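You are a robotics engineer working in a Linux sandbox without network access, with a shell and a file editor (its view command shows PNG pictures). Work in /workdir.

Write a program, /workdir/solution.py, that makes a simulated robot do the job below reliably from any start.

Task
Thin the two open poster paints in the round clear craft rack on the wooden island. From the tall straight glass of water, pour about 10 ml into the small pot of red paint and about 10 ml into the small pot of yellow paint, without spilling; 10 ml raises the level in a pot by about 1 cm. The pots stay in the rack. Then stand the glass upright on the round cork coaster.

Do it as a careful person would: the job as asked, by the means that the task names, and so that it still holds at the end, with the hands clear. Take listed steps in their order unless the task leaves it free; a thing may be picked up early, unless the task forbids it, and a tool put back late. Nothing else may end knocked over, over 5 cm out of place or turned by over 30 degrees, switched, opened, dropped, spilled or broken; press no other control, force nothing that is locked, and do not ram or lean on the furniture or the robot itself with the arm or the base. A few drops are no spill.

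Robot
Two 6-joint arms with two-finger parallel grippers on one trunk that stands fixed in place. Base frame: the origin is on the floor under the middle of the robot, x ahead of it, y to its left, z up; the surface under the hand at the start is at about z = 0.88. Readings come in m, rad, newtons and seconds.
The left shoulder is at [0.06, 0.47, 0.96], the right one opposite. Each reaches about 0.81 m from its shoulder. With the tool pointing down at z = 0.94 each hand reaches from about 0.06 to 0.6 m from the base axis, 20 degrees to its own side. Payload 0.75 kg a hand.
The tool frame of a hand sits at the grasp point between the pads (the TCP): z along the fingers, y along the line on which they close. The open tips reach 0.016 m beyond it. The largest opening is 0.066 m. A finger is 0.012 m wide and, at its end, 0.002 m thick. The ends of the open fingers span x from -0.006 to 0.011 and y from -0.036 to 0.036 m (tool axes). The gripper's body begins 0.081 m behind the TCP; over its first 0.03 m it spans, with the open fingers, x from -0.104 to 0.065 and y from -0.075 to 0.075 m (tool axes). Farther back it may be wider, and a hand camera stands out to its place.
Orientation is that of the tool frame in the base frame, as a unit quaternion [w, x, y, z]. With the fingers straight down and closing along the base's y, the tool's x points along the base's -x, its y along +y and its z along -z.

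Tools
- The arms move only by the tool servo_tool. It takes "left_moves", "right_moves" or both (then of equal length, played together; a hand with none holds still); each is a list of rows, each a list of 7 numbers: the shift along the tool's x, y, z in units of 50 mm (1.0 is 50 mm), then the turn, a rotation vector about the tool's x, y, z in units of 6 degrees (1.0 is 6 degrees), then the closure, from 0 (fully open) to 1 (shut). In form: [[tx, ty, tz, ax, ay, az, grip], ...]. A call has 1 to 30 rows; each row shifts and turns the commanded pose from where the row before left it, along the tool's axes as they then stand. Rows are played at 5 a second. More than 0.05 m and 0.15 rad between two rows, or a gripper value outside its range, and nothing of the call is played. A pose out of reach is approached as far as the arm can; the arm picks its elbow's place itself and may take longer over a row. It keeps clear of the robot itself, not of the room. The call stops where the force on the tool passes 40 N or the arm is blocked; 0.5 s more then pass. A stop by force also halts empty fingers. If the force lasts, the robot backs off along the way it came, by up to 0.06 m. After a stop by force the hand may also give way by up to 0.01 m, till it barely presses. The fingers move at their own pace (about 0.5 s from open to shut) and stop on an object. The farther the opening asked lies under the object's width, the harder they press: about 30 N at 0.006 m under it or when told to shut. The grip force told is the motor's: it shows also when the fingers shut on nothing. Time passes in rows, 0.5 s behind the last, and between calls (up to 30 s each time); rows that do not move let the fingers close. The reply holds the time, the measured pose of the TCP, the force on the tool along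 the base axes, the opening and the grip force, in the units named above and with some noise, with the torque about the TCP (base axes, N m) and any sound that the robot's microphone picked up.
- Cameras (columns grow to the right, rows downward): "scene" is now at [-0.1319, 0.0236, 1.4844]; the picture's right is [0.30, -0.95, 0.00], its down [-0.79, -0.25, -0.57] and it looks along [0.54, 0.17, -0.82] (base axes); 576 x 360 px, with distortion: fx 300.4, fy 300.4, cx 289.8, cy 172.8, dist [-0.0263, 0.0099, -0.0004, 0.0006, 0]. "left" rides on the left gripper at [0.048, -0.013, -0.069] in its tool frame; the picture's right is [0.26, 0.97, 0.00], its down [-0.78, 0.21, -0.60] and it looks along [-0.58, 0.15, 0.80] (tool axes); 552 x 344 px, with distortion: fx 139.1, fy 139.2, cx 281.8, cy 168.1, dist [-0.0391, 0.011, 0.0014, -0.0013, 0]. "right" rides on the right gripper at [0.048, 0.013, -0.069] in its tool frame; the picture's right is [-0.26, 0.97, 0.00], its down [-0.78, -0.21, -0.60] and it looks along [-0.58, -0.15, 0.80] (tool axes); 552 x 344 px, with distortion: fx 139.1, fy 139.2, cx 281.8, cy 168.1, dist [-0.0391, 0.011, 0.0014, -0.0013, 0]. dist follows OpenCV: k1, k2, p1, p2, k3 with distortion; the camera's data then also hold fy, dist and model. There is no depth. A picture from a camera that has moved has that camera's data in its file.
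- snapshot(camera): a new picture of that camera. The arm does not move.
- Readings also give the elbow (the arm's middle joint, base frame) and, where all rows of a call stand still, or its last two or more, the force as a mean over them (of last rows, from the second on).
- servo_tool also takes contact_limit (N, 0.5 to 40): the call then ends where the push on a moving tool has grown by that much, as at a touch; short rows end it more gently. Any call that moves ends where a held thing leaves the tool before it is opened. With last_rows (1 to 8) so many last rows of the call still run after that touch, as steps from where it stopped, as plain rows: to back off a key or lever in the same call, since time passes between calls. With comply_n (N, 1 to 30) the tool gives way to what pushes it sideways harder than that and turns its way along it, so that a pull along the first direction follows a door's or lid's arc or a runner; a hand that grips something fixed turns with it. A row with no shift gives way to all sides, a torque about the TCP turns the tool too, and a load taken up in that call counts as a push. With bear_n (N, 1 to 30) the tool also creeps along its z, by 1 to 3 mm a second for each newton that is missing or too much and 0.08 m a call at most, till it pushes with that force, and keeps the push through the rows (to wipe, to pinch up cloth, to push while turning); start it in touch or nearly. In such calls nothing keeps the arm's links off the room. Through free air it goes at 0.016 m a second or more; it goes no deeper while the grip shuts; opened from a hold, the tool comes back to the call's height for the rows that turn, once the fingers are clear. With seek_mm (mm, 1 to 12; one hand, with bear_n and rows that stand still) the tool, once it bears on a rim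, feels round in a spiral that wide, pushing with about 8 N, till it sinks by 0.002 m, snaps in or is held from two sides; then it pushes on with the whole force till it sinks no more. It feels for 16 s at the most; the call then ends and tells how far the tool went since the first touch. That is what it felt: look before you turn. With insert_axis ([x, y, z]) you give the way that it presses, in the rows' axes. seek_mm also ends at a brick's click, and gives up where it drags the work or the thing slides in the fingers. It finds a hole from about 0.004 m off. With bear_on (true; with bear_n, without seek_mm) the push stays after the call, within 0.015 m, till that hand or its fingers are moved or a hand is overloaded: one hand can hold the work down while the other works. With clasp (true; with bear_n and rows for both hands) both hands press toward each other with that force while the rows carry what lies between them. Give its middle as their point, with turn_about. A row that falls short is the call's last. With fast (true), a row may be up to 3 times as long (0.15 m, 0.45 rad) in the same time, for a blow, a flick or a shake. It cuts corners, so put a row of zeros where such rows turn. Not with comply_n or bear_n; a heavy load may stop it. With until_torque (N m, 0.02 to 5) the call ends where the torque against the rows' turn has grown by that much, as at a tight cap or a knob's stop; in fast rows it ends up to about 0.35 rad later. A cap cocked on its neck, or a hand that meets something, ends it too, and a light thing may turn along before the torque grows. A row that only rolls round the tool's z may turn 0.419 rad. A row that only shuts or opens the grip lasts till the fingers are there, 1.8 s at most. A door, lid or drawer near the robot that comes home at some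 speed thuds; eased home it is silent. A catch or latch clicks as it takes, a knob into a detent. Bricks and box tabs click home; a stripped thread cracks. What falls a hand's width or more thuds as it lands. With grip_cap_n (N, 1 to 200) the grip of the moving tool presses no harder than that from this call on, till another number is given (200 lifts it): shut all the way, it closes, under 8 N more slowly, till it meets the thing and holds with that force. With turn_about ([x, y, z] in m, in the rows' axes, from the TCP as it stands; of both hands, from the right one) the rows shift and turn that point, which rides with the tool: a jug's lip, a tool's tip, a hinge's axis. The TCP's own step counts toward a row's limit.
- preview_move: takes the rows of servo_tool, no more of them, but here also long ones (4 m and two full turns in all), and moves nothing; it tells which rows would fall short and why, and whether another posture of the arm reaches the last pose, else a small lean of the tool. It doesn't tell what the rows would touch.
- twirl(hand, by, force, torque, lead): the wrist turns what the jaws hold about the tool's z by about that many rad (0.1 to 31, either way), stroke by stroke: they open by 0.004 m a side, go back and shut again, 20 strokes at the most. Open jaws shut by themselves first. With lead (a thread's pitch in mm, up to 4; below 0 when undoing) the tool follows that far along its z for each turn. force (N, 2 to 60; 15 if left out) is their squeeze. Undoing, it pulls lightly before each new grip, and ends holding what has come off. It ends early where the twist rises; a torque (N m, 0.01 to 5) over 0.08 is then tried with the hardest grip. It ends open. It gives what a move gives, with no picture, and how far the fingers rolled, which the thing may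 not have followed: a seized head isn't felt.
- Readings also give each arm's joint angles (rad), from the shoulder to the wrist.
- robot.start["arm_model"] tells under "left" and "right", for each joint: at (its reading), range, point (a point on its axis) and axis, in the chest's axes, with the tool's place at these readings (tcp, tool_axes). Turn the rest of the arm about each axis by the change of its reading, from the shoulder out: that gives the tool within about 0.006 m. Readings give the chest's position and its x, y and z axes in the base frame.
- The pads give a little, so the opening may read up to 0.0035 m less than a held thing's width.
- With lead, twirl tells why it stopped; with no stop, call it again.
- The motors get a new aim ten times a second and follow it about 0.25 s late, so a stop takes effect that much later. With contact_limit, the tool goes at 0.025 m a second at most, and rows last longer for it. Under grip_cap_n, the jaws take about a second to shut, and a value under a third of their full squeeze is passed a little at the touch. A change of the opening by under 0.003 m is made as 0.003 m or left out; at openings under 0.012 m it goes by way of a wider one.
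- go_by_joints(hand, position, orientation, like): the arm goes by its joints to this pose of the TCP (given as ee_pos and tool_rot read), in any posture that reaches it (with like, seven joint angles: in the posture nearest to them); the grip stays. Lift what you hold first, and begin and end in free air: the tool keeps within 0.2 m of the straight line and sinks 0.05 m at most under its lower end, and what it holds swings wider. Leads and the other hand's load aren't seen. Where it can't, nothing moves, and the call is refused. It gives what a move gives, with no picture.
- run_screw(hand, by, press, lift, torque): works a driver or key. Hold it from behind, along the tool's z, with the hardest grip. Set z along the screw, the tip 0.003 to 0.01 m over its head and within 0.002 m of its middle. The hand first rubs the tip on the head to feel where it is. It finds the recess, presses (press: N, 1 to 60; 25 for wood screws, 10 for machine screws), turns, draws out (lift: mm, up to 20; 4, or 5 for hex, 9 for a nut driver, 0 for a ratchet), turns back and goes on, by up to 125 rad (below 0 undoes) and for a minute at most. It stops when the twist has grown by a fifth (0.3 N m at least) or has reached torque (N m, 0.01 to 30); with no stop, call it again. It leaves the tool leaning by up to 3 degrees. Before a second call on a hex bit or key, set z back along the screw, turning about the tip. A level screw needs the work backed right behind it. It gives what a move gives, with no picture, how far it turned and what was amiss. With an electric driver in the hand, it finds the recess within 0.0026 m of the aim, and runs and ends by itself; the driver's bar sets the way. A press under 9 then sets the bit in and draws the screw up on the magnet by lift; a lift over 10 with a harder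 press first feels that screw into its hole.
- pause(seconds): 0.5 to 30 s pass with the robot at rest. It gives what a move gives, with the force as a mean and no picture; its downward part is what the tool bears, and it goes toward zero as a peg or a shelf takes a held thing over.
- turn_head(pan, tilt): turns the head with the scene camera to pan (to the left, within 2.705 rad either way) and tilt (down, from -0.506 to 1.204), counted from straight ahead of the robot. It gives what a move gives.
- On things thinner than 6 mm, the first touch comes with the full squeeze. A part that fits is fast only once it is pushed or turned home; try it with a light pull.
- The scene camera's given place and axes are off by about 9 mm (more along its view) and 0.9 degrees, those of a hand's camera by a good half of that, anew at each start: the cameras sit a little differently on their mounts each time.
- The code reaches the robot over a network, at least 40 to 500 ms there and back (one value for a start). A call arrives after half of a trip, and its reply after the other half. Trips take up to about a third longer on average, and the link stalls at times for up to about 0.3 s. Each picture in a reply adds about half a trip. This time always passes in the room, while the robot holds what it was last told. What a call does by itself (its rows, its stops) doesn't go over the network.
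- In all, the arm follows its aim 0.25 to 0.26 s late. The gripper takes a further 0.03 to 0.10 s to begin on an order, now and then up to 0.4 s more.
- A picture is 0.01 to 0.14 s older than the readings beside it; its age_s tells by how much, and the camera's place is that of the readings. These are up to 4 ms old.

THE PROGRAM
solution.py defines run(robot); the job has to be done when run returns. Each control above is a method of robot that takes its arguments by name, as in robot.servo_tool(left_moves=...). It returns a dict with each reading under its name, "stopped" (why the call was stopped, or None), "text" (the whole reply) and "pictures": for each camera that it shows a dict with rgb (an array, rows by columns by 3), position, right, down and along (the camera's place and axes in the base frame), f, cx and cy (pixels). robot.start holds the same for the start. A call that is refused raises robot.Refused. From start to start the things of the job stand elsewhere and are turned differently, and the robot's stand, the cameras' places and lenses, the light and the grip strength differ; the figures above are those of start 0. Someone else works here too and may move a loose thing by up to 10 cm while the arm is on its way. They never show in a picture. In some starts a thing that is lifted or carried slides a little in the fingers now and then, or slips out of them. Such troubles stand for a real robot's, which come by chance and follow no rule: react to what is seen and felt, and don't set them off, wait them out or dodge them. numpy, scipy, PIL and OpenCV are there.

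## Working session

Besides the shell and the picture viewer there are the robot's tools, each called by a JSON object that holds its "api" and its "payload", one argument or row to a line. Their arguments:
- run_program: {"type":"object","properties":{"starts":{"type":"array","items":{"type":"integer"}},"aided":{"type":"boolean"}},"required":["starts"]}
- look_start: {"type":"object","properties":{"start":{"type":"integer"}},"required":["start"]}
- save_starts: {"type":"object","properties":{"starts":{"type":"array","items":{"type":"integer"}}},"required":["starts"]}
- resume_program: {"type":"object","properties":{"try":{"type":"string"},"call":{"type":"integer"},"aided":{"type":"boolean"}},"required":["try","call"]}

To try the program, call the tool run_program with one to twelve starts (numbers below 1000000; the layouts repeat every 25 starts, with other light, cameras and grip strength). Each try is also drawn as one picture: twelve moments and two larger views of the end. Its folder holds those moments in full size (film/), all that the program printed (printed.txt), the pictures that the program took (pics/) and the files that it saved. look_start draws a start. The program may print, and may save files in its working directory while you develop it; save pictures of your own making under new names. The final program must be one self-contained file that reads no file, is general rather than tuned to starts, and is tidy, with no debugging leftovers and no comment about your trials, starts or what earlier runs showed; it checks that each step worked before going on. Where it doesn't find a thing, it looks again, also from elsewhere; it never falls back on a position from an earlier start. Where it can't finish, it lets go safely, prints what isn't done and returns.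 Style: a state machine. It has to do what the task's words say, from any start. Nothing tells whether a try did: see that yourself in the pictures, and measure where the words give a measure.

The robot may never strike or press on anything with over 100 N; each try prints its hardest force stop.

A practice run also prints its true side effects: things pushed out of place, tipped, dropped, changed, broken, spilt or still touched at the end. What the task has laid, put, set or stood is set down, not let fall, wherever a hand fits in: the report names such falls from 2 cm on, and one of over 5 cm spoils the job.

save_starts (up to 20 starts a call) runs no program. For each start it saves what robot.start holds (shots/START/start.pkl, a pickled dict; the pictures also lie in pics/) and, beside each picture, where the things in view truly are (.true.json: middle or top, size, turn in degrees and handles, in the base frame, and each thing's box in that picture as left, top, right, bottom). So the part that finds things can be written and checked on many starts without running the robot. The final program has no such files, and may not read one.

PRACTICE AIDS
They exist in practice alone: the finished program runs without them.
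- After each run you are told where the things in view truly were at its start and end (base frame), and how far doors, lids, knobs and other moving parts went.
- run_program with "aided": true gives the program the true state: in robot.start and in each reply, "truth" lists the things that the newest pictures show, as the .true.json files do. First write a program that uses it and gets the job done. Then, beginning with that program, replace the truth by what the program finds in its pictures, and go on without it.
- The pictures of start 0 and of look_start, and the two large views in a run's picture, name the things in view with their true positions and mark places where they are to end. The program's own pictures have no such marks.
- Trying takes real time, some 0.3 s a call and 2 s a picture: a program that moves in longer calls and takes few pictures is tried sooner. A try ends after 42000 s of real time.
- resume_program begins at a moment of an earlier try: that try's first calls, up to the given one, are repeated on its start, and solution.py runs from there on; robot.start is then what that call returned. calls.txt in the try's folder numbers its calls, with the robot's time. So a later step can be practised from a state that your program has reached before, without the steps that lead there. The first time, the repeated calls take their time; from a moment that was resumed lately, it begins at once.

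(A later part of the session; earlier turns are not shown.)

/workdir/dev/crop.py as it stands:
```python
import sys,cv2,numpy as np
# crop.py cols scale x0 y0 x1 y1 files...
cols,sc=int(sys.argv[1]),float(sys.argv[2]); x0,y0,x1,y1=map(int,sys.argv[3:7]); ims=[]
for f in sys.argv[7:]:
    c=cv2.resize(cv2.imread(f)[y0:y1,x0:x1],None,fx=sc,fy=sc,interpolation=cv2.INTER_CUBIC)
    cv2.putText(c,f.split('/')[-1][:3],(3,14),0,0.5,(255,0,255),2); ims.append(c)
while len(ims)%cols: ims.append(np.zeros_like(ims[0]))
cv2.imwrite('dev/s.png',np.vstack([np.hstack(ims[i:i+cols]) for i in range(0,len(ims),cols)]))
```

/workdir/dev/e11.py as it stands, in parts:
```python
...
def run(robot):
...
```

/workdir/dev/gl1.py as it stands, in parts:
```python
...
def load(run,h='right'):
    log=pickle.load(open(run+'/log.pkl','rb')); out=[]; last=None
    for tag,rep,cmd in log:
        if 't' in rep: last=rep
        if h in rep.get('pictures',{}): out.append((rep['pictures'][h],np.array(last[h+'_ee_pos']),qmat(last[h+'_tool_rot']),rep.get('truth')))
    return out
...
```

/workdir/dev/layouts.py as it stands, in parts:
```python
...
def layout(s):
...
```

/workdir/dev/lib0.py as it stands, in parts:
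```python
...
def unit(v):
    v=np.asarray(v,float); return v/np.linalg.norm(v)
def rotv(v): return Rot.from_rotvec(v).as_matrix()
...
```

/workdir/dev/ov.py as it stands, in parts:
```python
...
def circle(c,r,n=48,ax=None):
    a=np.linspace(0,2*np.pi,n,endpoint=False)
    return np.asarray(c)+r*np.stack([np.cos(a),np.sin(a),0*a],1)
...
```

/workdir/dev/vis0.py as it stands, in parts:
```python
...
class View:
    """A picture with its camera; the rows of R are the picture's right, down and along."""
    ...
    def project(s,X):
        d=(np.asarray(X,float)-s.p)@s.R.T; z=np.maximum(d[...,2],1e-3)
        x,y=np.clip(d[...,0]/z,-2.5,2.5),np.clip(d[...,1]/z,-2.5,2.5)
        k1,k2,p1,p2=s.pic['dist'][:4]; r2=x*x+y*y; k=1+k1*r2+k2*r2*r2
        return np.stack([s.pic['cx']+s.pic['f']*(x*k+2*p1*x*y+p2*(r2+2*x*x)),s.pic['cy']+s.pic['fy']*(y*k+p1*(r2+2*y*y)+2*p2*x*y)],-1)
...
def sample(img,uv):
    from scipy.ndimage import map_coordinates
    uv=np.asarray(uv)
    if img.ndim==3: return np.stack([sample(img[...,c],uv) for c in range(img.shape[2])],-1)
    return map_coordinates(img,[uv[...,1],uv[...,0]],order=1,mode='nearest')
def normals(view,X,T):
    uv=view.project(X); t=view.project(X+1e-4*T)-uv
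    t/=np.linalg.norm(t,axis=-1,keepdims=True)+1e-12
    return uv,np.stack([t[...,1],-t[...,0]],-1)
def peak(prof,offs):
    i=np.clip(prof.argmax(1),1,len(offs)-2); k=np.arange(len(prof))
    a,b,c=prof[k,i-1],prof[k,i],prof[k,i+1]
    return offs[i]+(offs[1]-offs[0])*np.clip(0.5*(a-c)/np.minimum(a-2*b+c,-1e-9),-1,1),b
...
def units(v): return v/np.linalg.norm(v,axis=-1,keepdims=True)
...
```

View /workdir/dev/s.png

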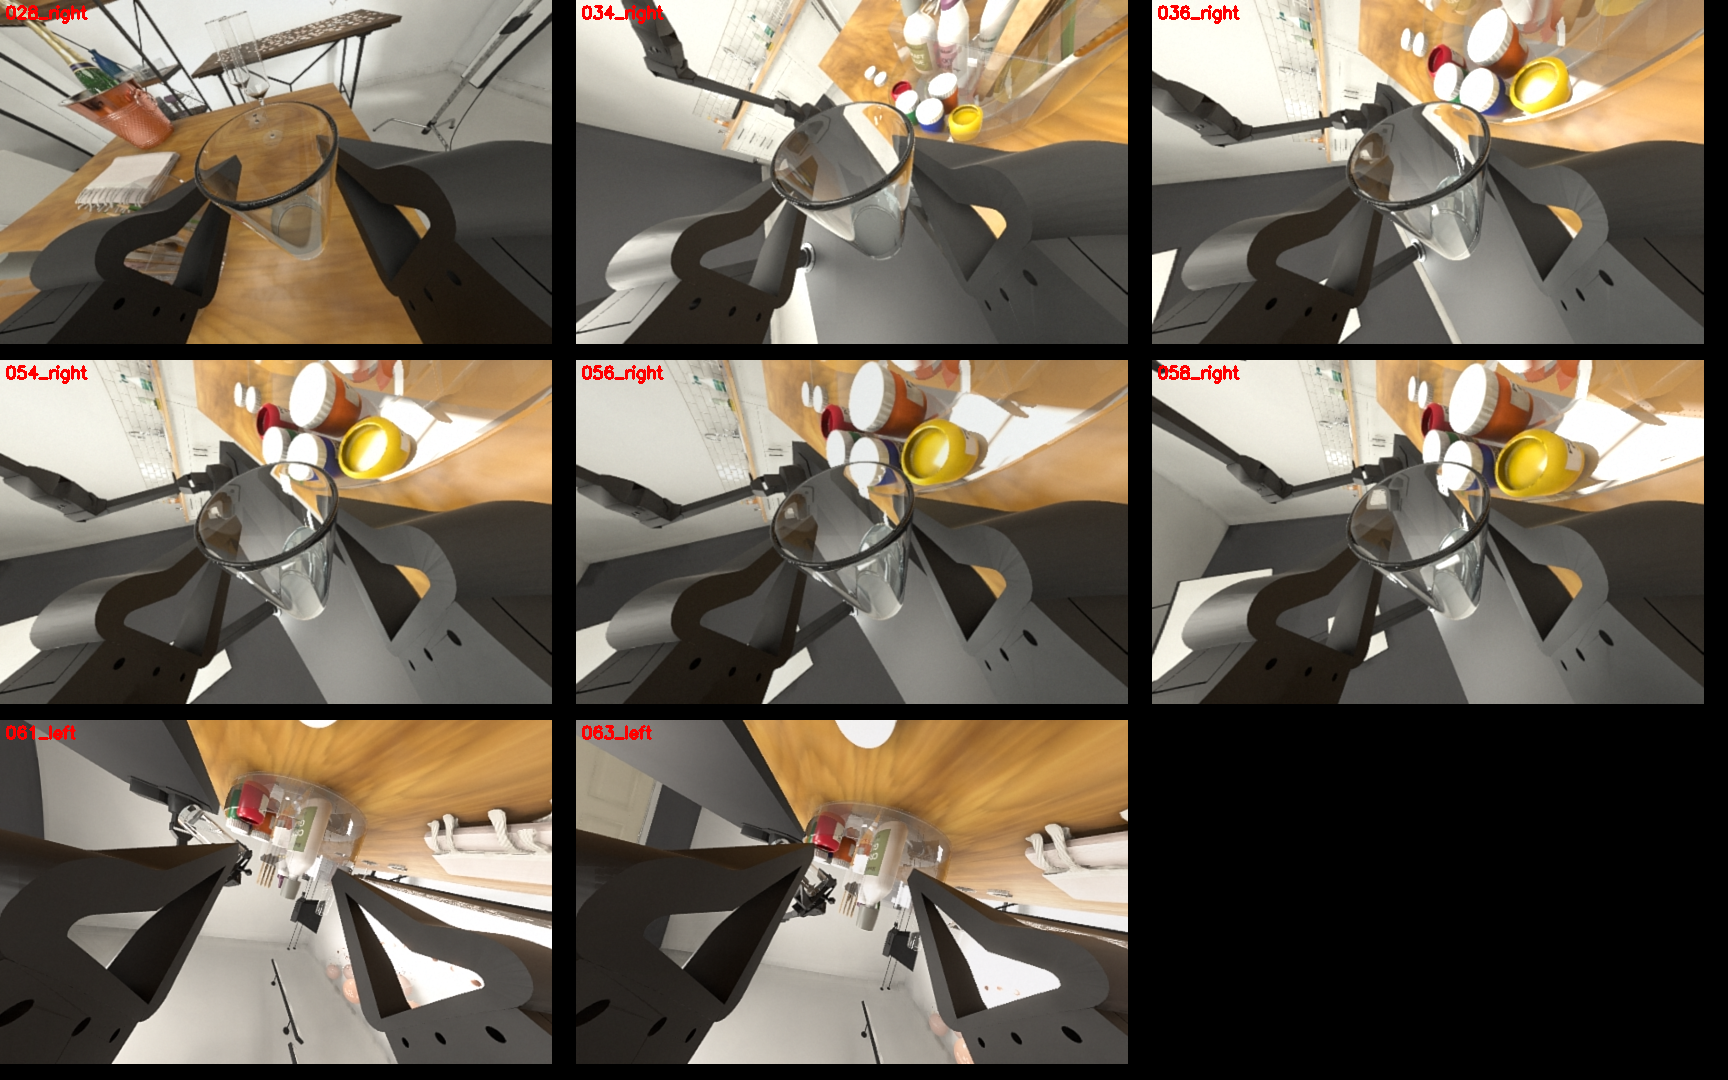

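```bash
cd /workdir && python3 dev/crop.py 2 5.5 290 30 440 160 runs/013_start9/pics/0{36,54,56,58}_right.png; cp dev/s.png dev/s1.png; python3 - <<'EOF'
import cv2,numpy as np
a=[cv2.resize(cv2.imread(f'runs/013_start9/pics/{n}_left.png')[40:220,200:400][::-1,::-1],None,fx=4.2,fy=4.2,interpolation=cv2.INTER_CUBIC) for n in('061','063')]
cv2.imwrite('dev/s.png',np.hstack(a))
EOF
```

```text
(no output)
```

View /workdir/dev/s1.png

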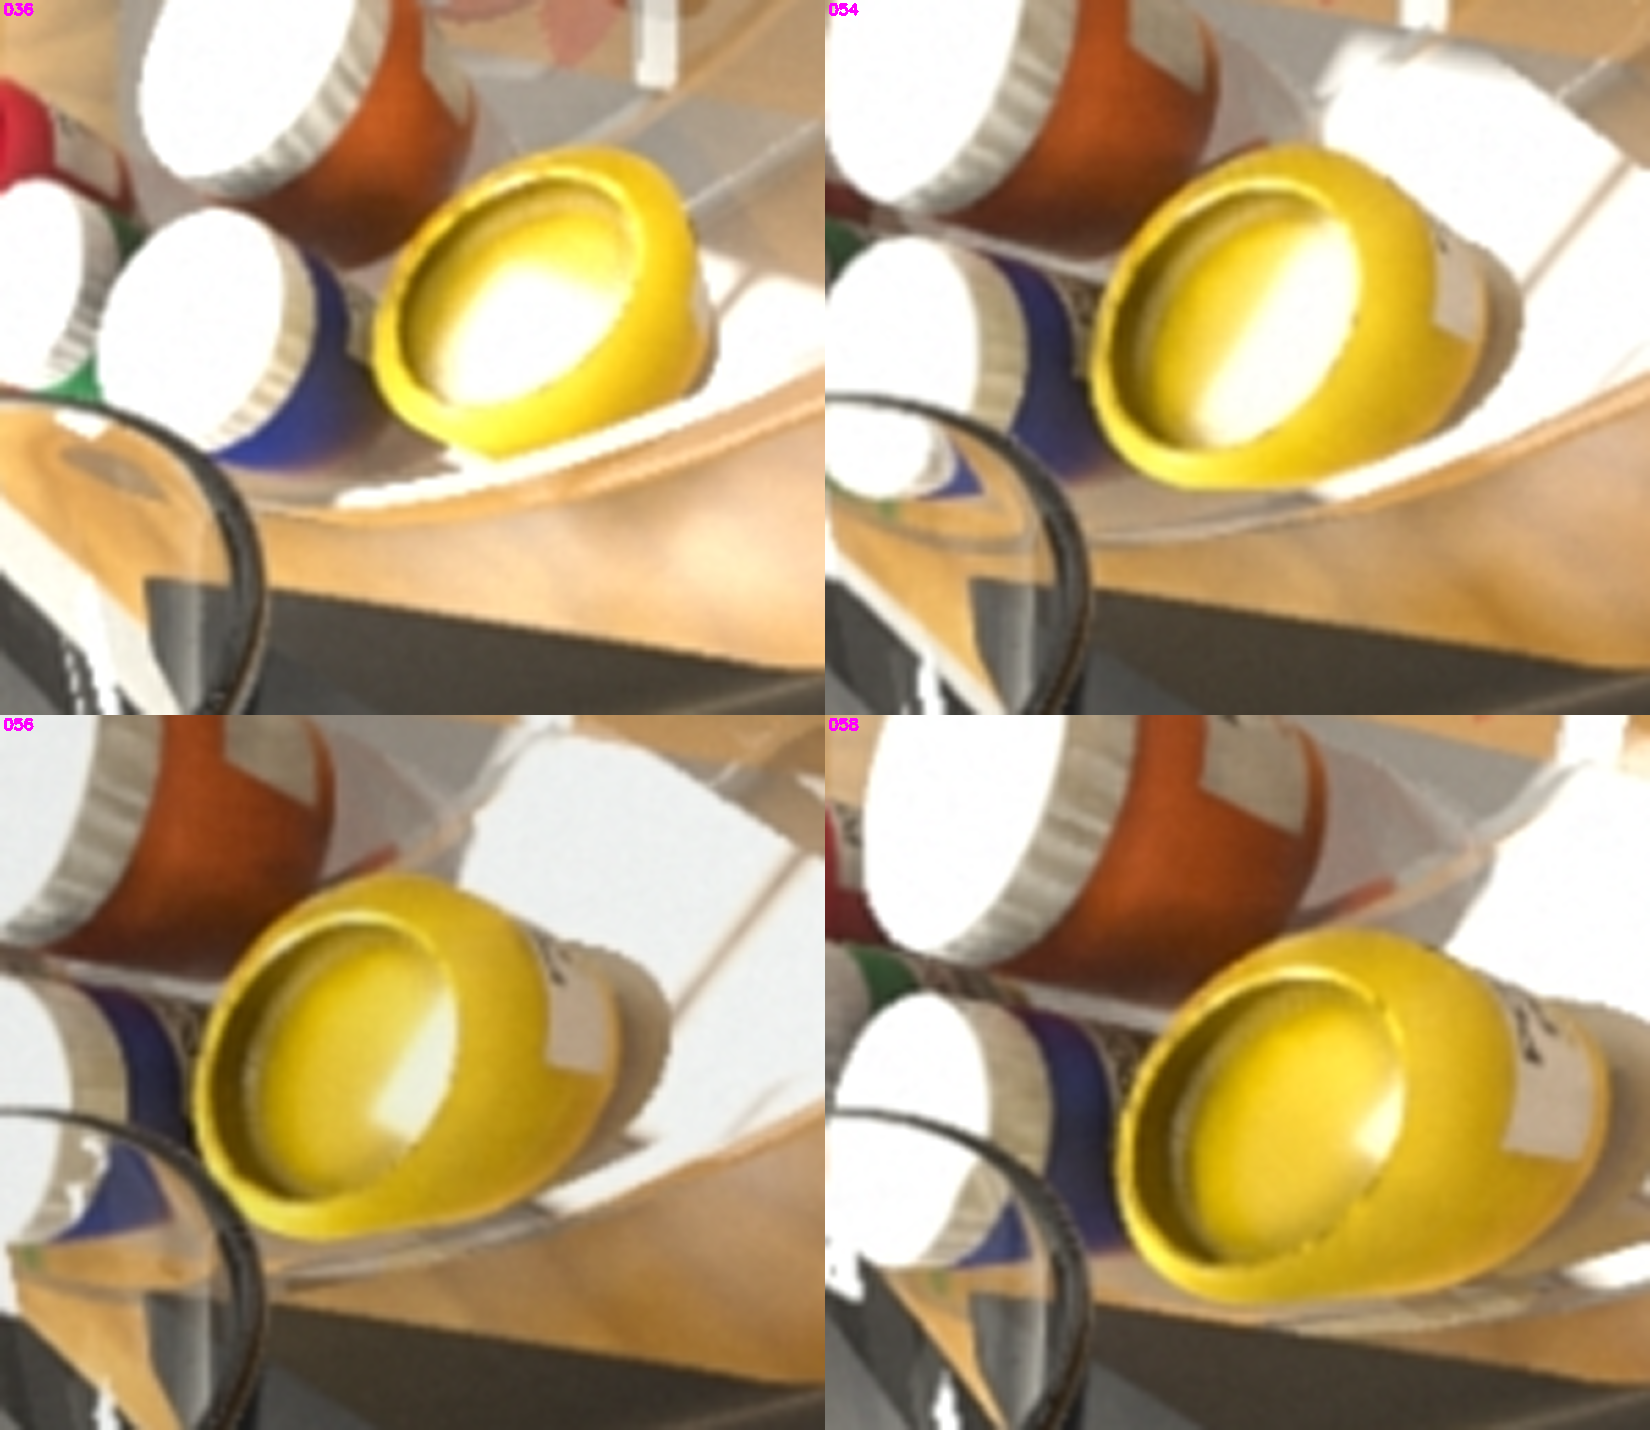

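View /workdir/dev/s.png

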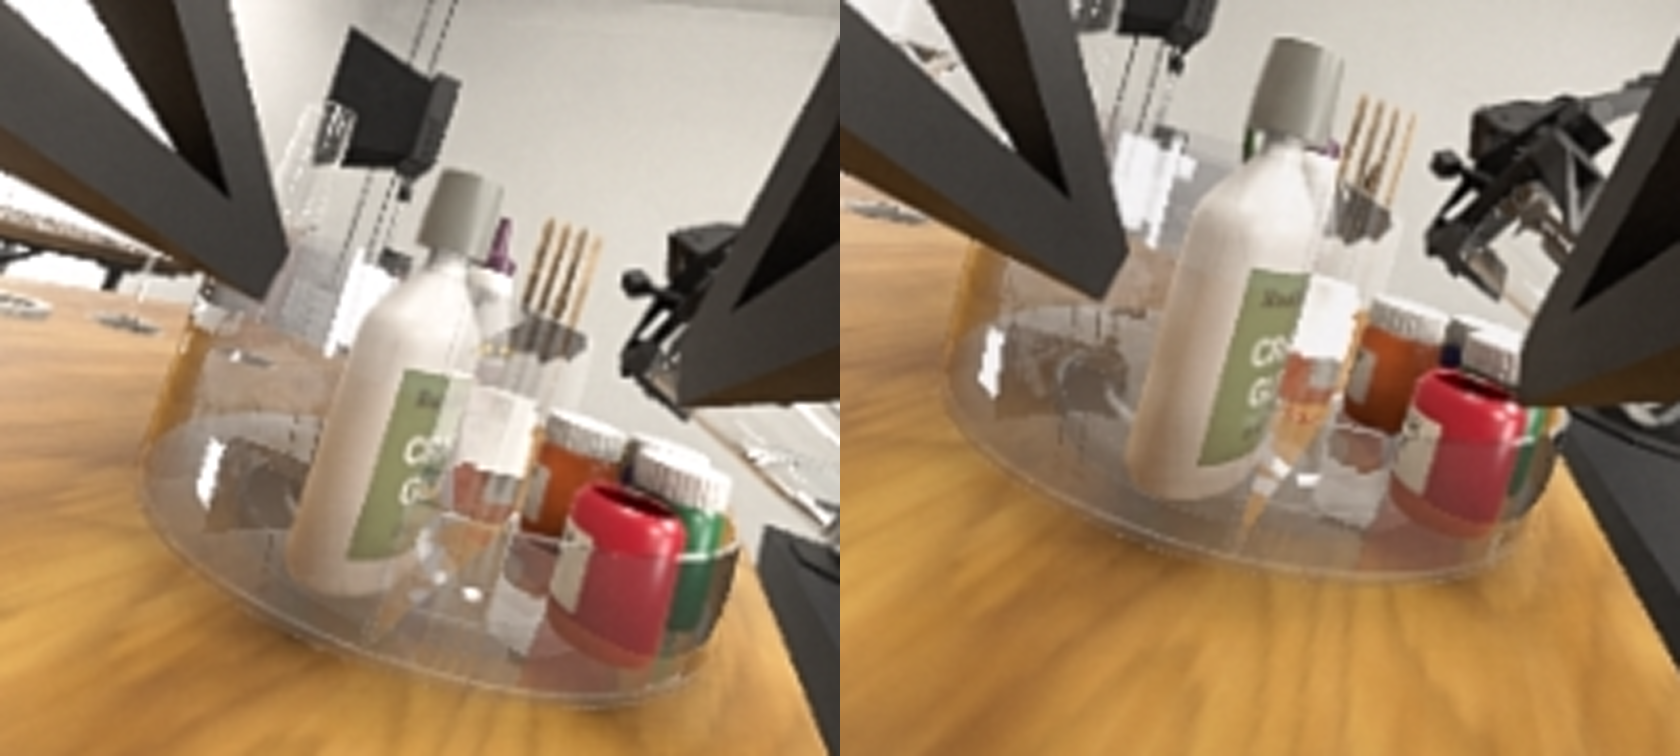

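```bash
cd /workdir && cat > dev/potfit.py <<'EOF'
import sys; sys.path.insert(0,'dev')
exec(open('dev/lib0.py').read()); exec(open('dev/vis0.py').read())
def paintness(rgb,colour):
    r,g,b=np.moveaxis(rgb.astype(np.float32),-1,0)
    m=r-g-np.maximum(g-b,0) if colour=='red' else g-b-1.5*np.abs(0.86*r-g)
    return np.clip(m/(r+15),0,1)
def pot_outline(C,P,a,prof):
    """contour points (X), tangents for a pot with mouth centre P, axis a"""
    rb,zs,rt,rm=prof
    d=C-P; zc=d@a; e1=d-zc*a; rho=np.linalg.norm(e1); e1=e1/rho; e2=np.cross(a,e1)
    X=[];N=[]
    # shoulder: ellipse quadrant, sampled by direction round the axis
    th=np.linspace(0.9,2*np.pi-0.9,36); A,B=rb-rt,zs
    u=np.full(len(th),0.5)
    for i in range(6):
        r=rt+A*np.cos(u); z=-B+B*np.sin(u)
        u=np.arctan2(B*np.maximum(r-rho*np.cos(th),0),A*(zc-z))
    ok=u>0.02; er=np.outer(np.cos(th),e1)+np.outer(np.sin(th),e2)
    X.append((P+r[:,None]*er+z[:,None]*a)); N.append(units(B*np.cos(u)[:,None]*er+A*np.sin(u)[:,None]*a)); W=[ok*1.0]
    t0=np.arccos(min(rb/rho,1))
    for sg in(1,-1):
        er=np.cos(t0)*e1+sg*np.sin(t0)*e2; z=np.linspace(-zs,-0.03,5)
        X.append(P+rb*er+z[:,None]*a); N.append(np.tile(er,(5,1))); W.append(np.ones(5))
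    th=np.linspace(0,2*np.pi,36,endpoint=False); er=np.outer(np.cos(th),e1)+np.outer(np.sin(th),e2)
    return np.vstack(X),np.vstack(N),np.concatenate(W),P+rm*er,np.outer(-np.sin(th),e1)+np.outer(np.cos(th),e2),th
def outward(v,X,N):
    T=np.cross(N,X-v.p); uv,n=normals(v,X,units(T)); s=np.sign(((v.project(X+1e-4*N)-uv)*n).sum(-1,keepdims=True)); return uv,n*s
def views():
    out=[]
    for run,names in(('010_start9',None),('010_start14',None),('010_start16',None)):
        log=pickle.load(open(f'runs/{run}/log.pkl','rb')); pics=[r['pictures']['left'] for t,r,c in log if t=='snap'][1:]
        from layouts import layout
        L=layout(int(run.split('start')[1]))
        for i,p in enumerate(pics): c='red' if i<4 else 'yellow'; out.append((run+str(i),p,c,np.r_[L[c][:2],0.944]))
    log=pickle.load(open('runs/013_start9/log.pkl','rb')); pics=[r['pictures']['right'] for t,r,c in log if t=='snap' and 'right' in r['pictures']][2:]
    for i,p in enumerate(pics): out.append(('013_%d'%i,p,'yellow',np.array([0.35,-0.03,0.944])))
    return out
def targets(v,m,lum,P,a,prof,w):
    X,N,W,M,T,th=pot_outline(v.p,P,a,prof); offs=np.linspace(-w,w,21)
    uv,n=outward(v,X,N); pts=uv[:,None]+offs[None,:,None]*n[:,None]
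    o,st=peak(sample(m,pts-0.8*n[:,None])-sample(m,pts+0.8*n[:,None]),offs); ins=(uv[:,1]>w+1)
    A=(uv+o[:,None]*n,n,W*(st>0.12)*ins)
    uv,n=normals(v,M,T); n*=np.sign(((uv-v.project(P))*n).sum(-1,keepdims=True)); pts=uv[:,None]+offs[None,:,None]*n[:,None]
    o,st=peak(sample(lum,pts+0.8*n[:,None])-sample(lum,pts-0.8*n[:,None]),offs)
    return A,(uv+o[:,None]*n,n,(st>0.15)*(np.cos(th)<0.2)*(uv[:,1]>w+1))
def resid(v,x,prof,tg):
    X,N,W,M,T,th=pot_outline(v.p,x[:3],unit([x[3],x[4],1]),prof)
    return np.concatenate([((v.project(Y)-t)*n).sum(1)*w for Y,(t,n,w) in zip((X,M),tg)])/0.4
def coarse(v,m,P,prof):
    S=P+np.stack(np.meshgrid(*[np.arange(-0.024,0.0241,0.002)]*3),-1).reshape(-1,3)
    X,N,W,M,T,th=pot_outline(v.p,P,np.array([0,0,1.]),prof); uv,n=outward(v,X,N); uv=v.project(X[None]+(S-P)[:,None])
    sc=((sample(m,uv-2.5*n)-sample(m,uv+2.5*n))*W).mean(1); return S[sc.argmax()]
if __name__=='__main__':
    prof=np.array([0.0205,0.008,0.0155,0.0148]); D=[]
    for name,pic,c,P in views():
        v=View(pic); m=cv2.GaussianBlur(paintness(v.rgb,c),(0,0),0.6); lum=np.log(cv2.GaussianBlur(v.rgb[...,0].astype(np.float32),(0,0),0.6)+15)
        D.append([name,v,m,lum,np.r_[coarse(v,m,P,prof),0,0],P])
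    for w in(4,2.5,2,2):
        TG=[]
        for d in D:
            tg=targets(d[1],d[2],d[3],d[4][:3],unit([d[4][3],d[4][4],1]),prof,w); TG.append(tg)
            d[4]=least_squares(lambda x:np.r_[resid(d[1],x,prof,tg),x[3:]/0.04],d[4],loss='soft_l1',x_scale=[1e-3]*3+[0.02]*2).x
        if w<4:
            from scipy.sparse import lil_matrix
            def f(y): return np.concatenate([np.r_[resid(d[1],y[3+5*i:8+5*i],np.r_[0.0205,y[:3]],tg),y[6+5*i:8+5*i]/0.04] for i,(d,tg) in enumerate(zip(D,TG))])
            y0=np.r_[prof[1:],np.concatenate([d[4] for d in D])]; n=len(f(y0))//len(D); S=lil_matrix((n*len(D),len(y0))); S[:,:3]=1
            for i in range(len(D)): S[n*i:n*i+n,3+5*i:8+5*i]=1
            y=least_squares(f,y0,loss='soft_l1',jac_sparsity=S,x_scale=[1e-3]*3+([1e-3]*3+[0.02]*2)*len(D),max_nfev=20).x; prof[1:]=y[:3]
            for i,d in enumerate(D): d[4]=y[3+5*i:8+5*i]
            print(prof*1e3)
    ims=[]
    for d,tg in zip(D,TG):
        name,v,m,lum,x,P=d; r=resid(v,x,prof,tg); dv=v.p-x[:3]
        print(name,((x[:3]-P)*1e3).round(1),np.degrees(x[3:]).round(1),'rms %.2f n %d'%(np.sqrt((r[r!=0]**2).mean())*0.4,(r!=0).sum()),'el %.0f D %.0f'%(np.degrees(np.arctan2(dv[2],np.hypot(*dv[:2]))),np.linalg.norm(dv)*1e3))
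        c=v.project(x[:3]); sc=4; off=c-[45,40]
        im=cv2.warpAffine(np.ascontiguousarray(v.rgb[...,::-1]),np.array([[sc,0,-off[0]*sc],[0,sc,-off[1]*sc]]),(360,320),flags=cv2.INTER_CUBIC)
        X,N,W,M,T,th=pot_outline(v.p,x[:3],unit([x[3],x[4],1]),prof)
        for p in (v.project(np.vstack([X[W>0],M]))-off)*sc: cv2.circle(im,(int(round(p[0])),int(round(p[1]))),1,(255,255,0),-1)
        ims.append(im)
    cv2.imwrite('dev/s.png',np.vstack([np.hstack(ims[i:i+5]) for i in range(0,25,5)]))
    pickle.dump((prof,[(d[0],d[1].pic,d[4]) for d in D]),open('dev/potfit.pkl','wb'))
EOF
time python3 dev/potfit.py
```

```text
[20.5     4.6462 14.1995 15.2961]
[20.5     4.295  13.6507 15.3251]
[20.5     4.2403 13.765  15.324 ]
010_start90 [ 7.   5.6 -4.2] [-1.9  1.9] rms 0.57 n 53 el 49 D 177
010_start91 [ 6.6  7.2 -3.8] [-1.9 -0.3] rms 0.61 n 50 el 52 D 117
010_start92 [ 5.8  7.1 -3.5] [-1.8  0.7] rms 0.81 n 53 el 50 D 85
010_start93 [ 6.1  6.4 -1.8] [-1.4  4.6] rms 0.28 n 56 el 62 D 164
010_start94 [ 6.4  5.9 -3.6] [-2.   3.5] rms 0.33 n 50 el 47 D 172
010_start95 [ 5.5  7.6 -3.1] [-2.3  0.7] rms 0.51 n 47 el 51 D 112
010_start96 [ 4.4  7.9 -1.7] [-1.7  4.2] rms 0.45 n 50 el 62 D 170
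010_start140 [-2.1  8.9  9.6] [ 2.2 -0.3] rms 0.62 n 54 el 44 D 156
010_start141 [-2.2 10.4  9.4] [2.9 1.8] rms 0.69 n 52 el 48 D 103
010_start142 [-0.8 10.5  8.6] [1.1 4.3] rms 0.67 n 53 el 45 D 72
010_start143 [-3.8 10.7 11.7] [2.2 1.9] rms 0.44 n 57 el 62 D 157
010_start144 [-2.8 12.4 10.9] [3.4 6.3] rms 0.47 n 53 el 45 D 157
010_start145 [-2.3 13.3  9.1] [2.8 2.2] rms 0.47 n 50 el 49 D 97
010_start146 [-6.  14.6 11.3] [2.4 4.5] rms 0.44 n 55 el 63 D 153
010_start160 [ -2.2   5.4 -14. ] [2.1 0.2] rms 0.69 n 52 el 51 D 185
010_start161 [-3.   0.7 -9.5] [-0.6  0.4] rms 0.65 n 51 el 50 D 124
010_start162 [-3.2 -1.4 -7.7] [-0.9  2.3] rms 0.75 n 53 el 47 D 91
010_start163 [ 2.4  6.5 -8.9] [-1.3  1.1] rms 0.46 n 57 el 64 D 178
010_start164 [  0.    3.7 -10.6] [-0.2  2.2] rms 0.32 n 41 el 48 D 178
010_start165 [-1.3 -0.3 -6.2] [-1.1  1.3] rms 0.35 n 43 el 49 D 117
010_start166 [ 3.3  2.8 -6.7] [-0.8  2.3] rms 0.42 n 53 el 62 D 176
013_0 [-9.2  0.3  0.7] [ 0.8 -3.4] rms 0.54 n 58 el 69 D 154
013_1 [-8.4  1.3 -0.1] [ 1. -3.] rms 0.50 n 58 el 67 D 127
013_2 [-8.2  1.5 -0.7] [ 3.2 -4.2] rms 0.47 n 60 el 63 D 113
013_3 [-8.6  1.5 -0.5] [ 2.6 -4.2] rms 0.40 n 60 el 61 D 110
real	0m4.945s
user	0m4.675s
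sys	0m0.427s
```

View /workdir/dev/s.png

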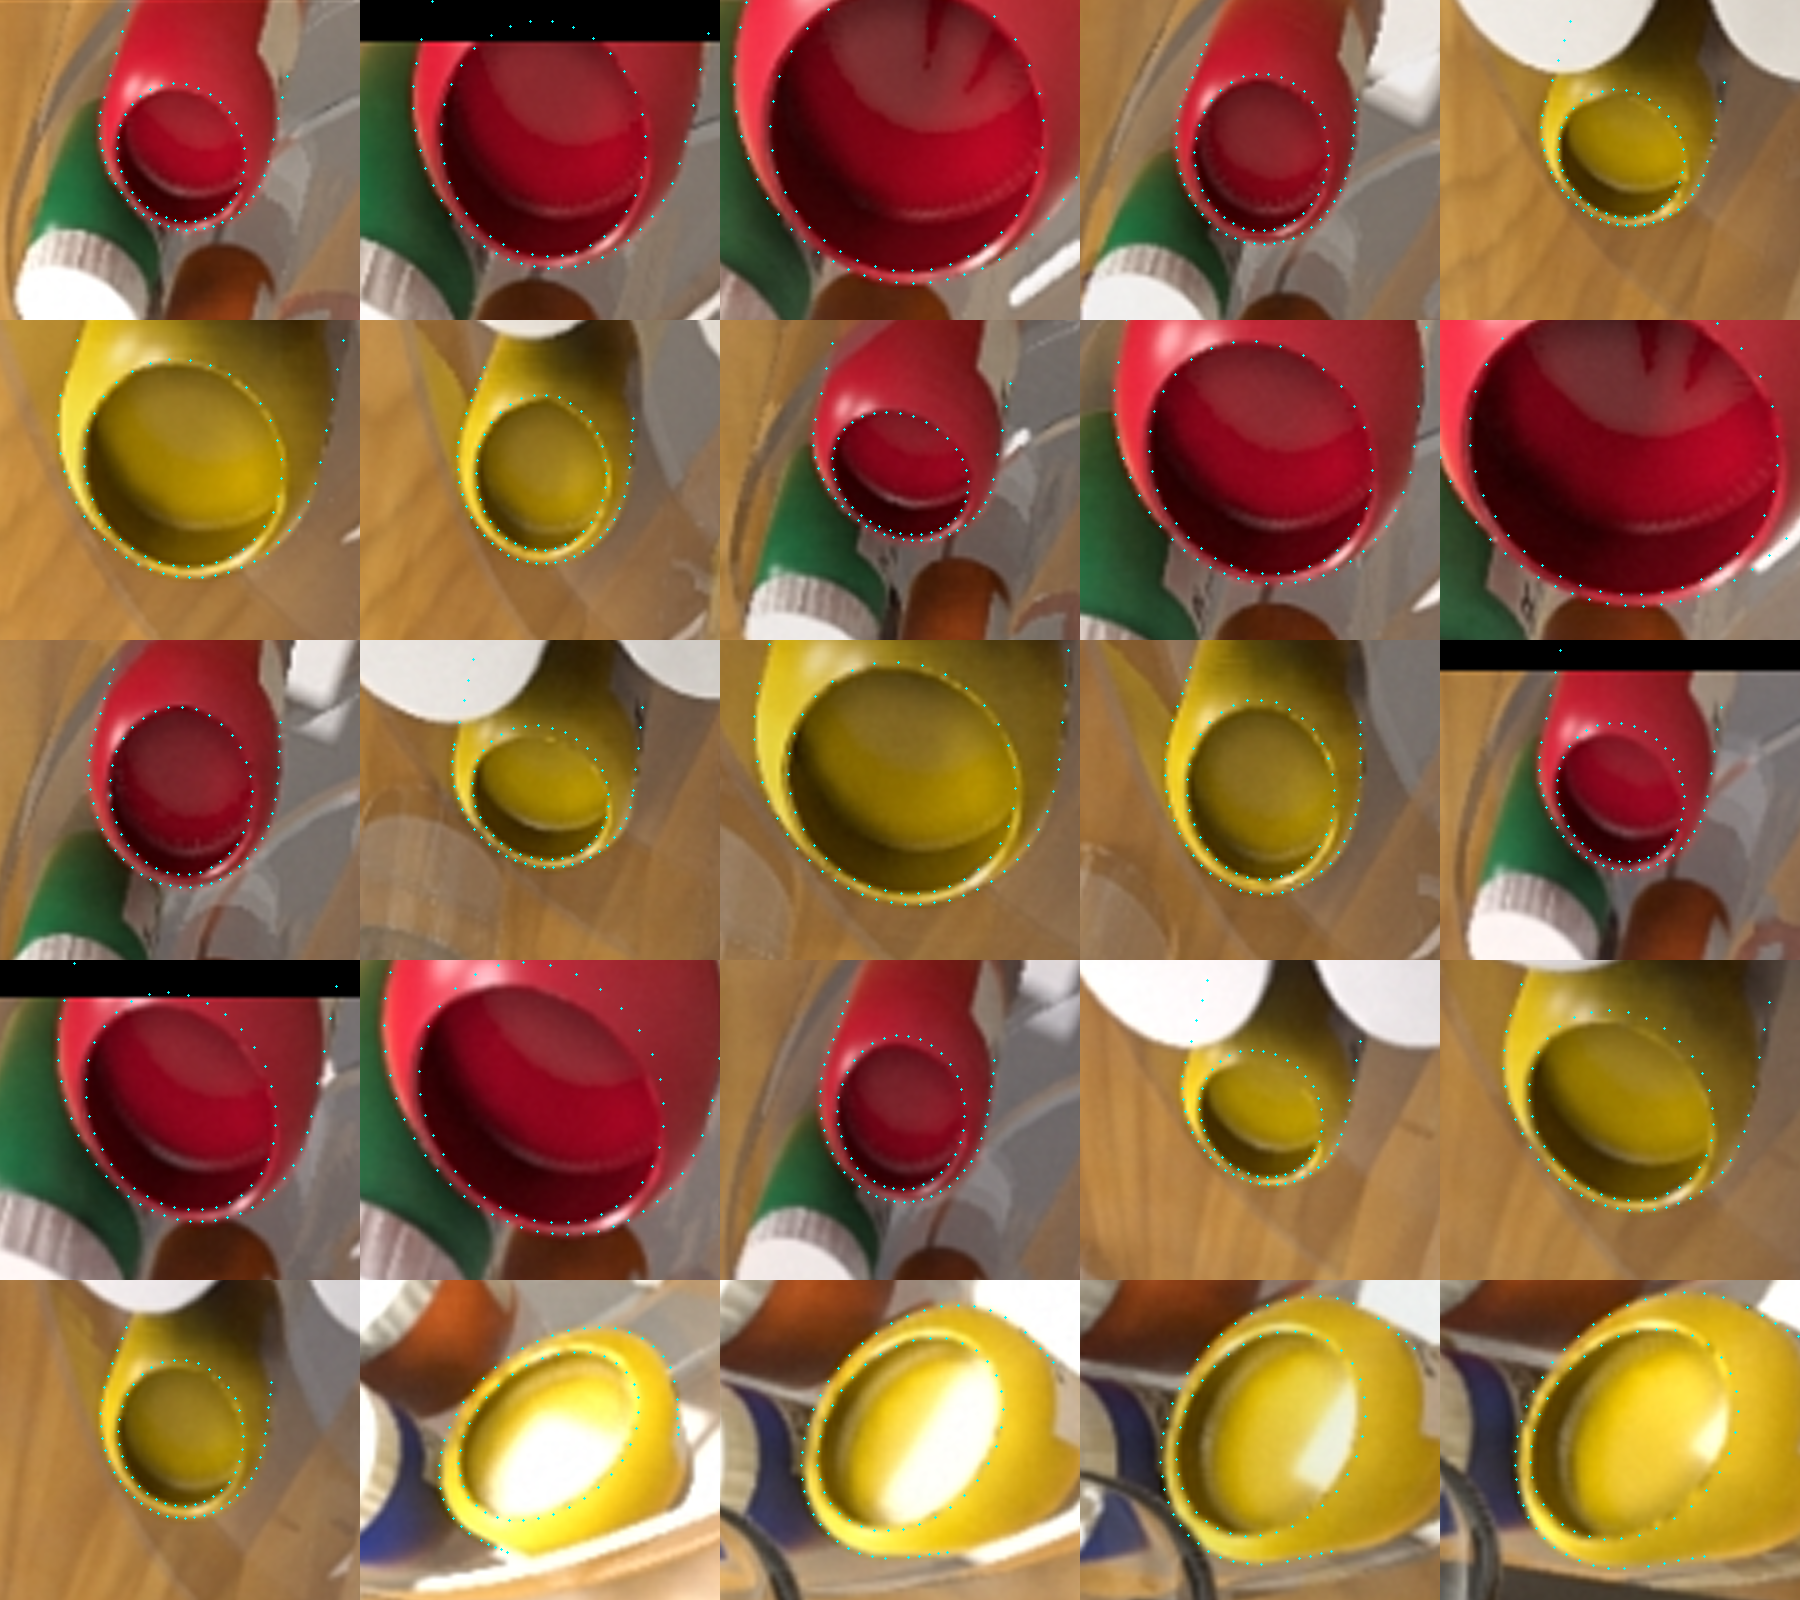

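```bash
cd /workdir && cat > dev/rimfit.py <<'EOF'
import sys; sys.path.insert(0,'dev')
exec(open('dev/lib0.py').read()); exec(open('dev/vis0.py').read())
def ring(c,a,r,n=72):
    e1=unit(np.cross(a,[0.1,1,0.2])); e2=np.cross(a,e1); t=np.linspace(0,2*np.pi,n,endpoint=False)[:,None]
    return c+r*(np.cos(t)*e1+np.sin(t)*e2),np.cos(t)*e2-np.sin(t)*e1
def fit_rim(v,c,a,reach=(6,3,2),r=0.030):
    lum=np.log(cv2.GaussianBlur(v.rgb.astype(np.float32).mean(2),(0,0),0.8)+25); x=np.zeros(6)
    def model(x): return ring(c+x[:3]*1e-3,rotv(x[3:]*1e-2)@a,r)
    for w in reach:
        X,T=model(x); uv,n=normals(v,X,T); half=1.5+0.2/np.linalg.norm(X-v.p,axis=1)[:,None,None]
        offs=np.linspace(-w,w,25); pts=uv[:,None]+offs[None,:,None]*n[:,None]; d=half*n[:,None]
        mid=(sample(lum,pts-0.35*d)+sample(lum,pts)+sample(lum,pts+0.35*d))/3; A,B=sample(lum,pts+d),sample(lum,pts-d)
        o,st=peak(np.minimum(A,B)+0.15*np.abs(A-B)-mid,offs); tg=uv+o[:,None]*n; W=np.clip((st-0.1)/0.3,0,1)
        f=lambda x:((v.project(model(x)[0])-tg)*n).sum(1)
        x=least_squares(lambda x:np.r_[f(x)*W/0.4,x[:3]/10,x[3:]/8],x,loss='cauchy').x
    return c+x[:3]*1e-3,rotv(x[3:]*1e-2)@a,(W*(np.abs(f(x))<1)).mean()
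if __name__=='__main__':
    mnt=(np.array([0.0487,0.0155,-0.0692]),Rot.from_matrix([[-0.2549,0.967,-0.0034],[-0.7829,-0.2084,-0.5862],[-0.5676,-0.1467,0.8101]]).as_matrix())
    Rg=np.array([[0.2555,0.0292,0.9664],[0.0075,-0.9996,0.0283],[0.9668,0.,-0.2556]]); tg=np.array([-0.1192,-0.0062,0.0265])
    import glob,json
    ims=[]
    for f in sorted(glob.glob('runs/012_start9/pics/0[12]*_right.png'))[-3:]+sorted(glob.glob('runs/013_start9/pics/*_right.png'))[-6:]:
        pic=dict(pickle.load(open('shots/9/start.pkl','rb'))['pictures']['right']); pic['rgb']=cv2.imread(f)[...,::-1]
        v=View(pic,*mnt); c,a,q=fit_rim(v,tg+0.15*Rg[:,2],Rg[:,2]); print(f,(c*1e3).round(2),a,round(q,2))
        sc=3; off=np.array([180,85]); im=cv2.warpAffine(np.ascontiguousarray(v.rgb[...,::-1]),np.array([[sc,0,-off[0]*sc],[0,sc,-off[1]*sc]],float),(540,560),flags=cv2.INTER_CUBIC)
        for X in(ring(c,a,0.030)[0],ring(c-0.15*a,a,0.031,24)[0]):
            for p in (v.project(X)-off)*sc: cv2.circle(im,(int(round(p[0])),int(round(p[1]))),1,(0,255,0),-1)
        ims.append(im)
    cv2.imwrite('dev/s.png',np.vstack([np.hstack(ims[i:i+3]) for i in range(0,9,3)]))
EOF
python3 dev/rimfit.py
```

```text
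runs/012_start9/pics/017_right.png [ 26.73  -0.91 -12.92] [ 0.9657  0.0046 -0.2597] 0.26
runs/012_start9/pics/020_right.png [ 26.93   0.42 -13.31] [ 0.9634  0.0058 -0.2681] 0.28
runs/012_start9/pics/022_right.png [ 27.07   0.3  -13.97] [ 0.968  -0.0034 -0.2509] 0.27
runs/013_start9/pics/028_right.png [ 27.05   0.67 -13.06] [ 0.9581  0.0158 -0.286 ] 0.39
runs/013_start9/pics/034_right.png [ 27.03   0.38 -13.15] [ 0.9596 -0.0015 -0.2816] 0.31
runs/013_start9/pics/036_right.png [ 26.88   0.56 -12.85] [ 0.957   0.0075 -0.2901] 0.31
runs/013_start9/pics/054_right.png [ 26.22   0.55 -12.93] [ 0.9636 -0.0087 -0.2675] 0.35
runs/013_start9/pics/056_right.png [ 26.44   0.58 -12.89] [ 0.9598  0.0019 -0.2807] 0.3
runs/013_start9/pics/058_right.png [ 26.64   1.38 -13.46] [ 0.9661  0.0063 -0.2582] 0.36
```

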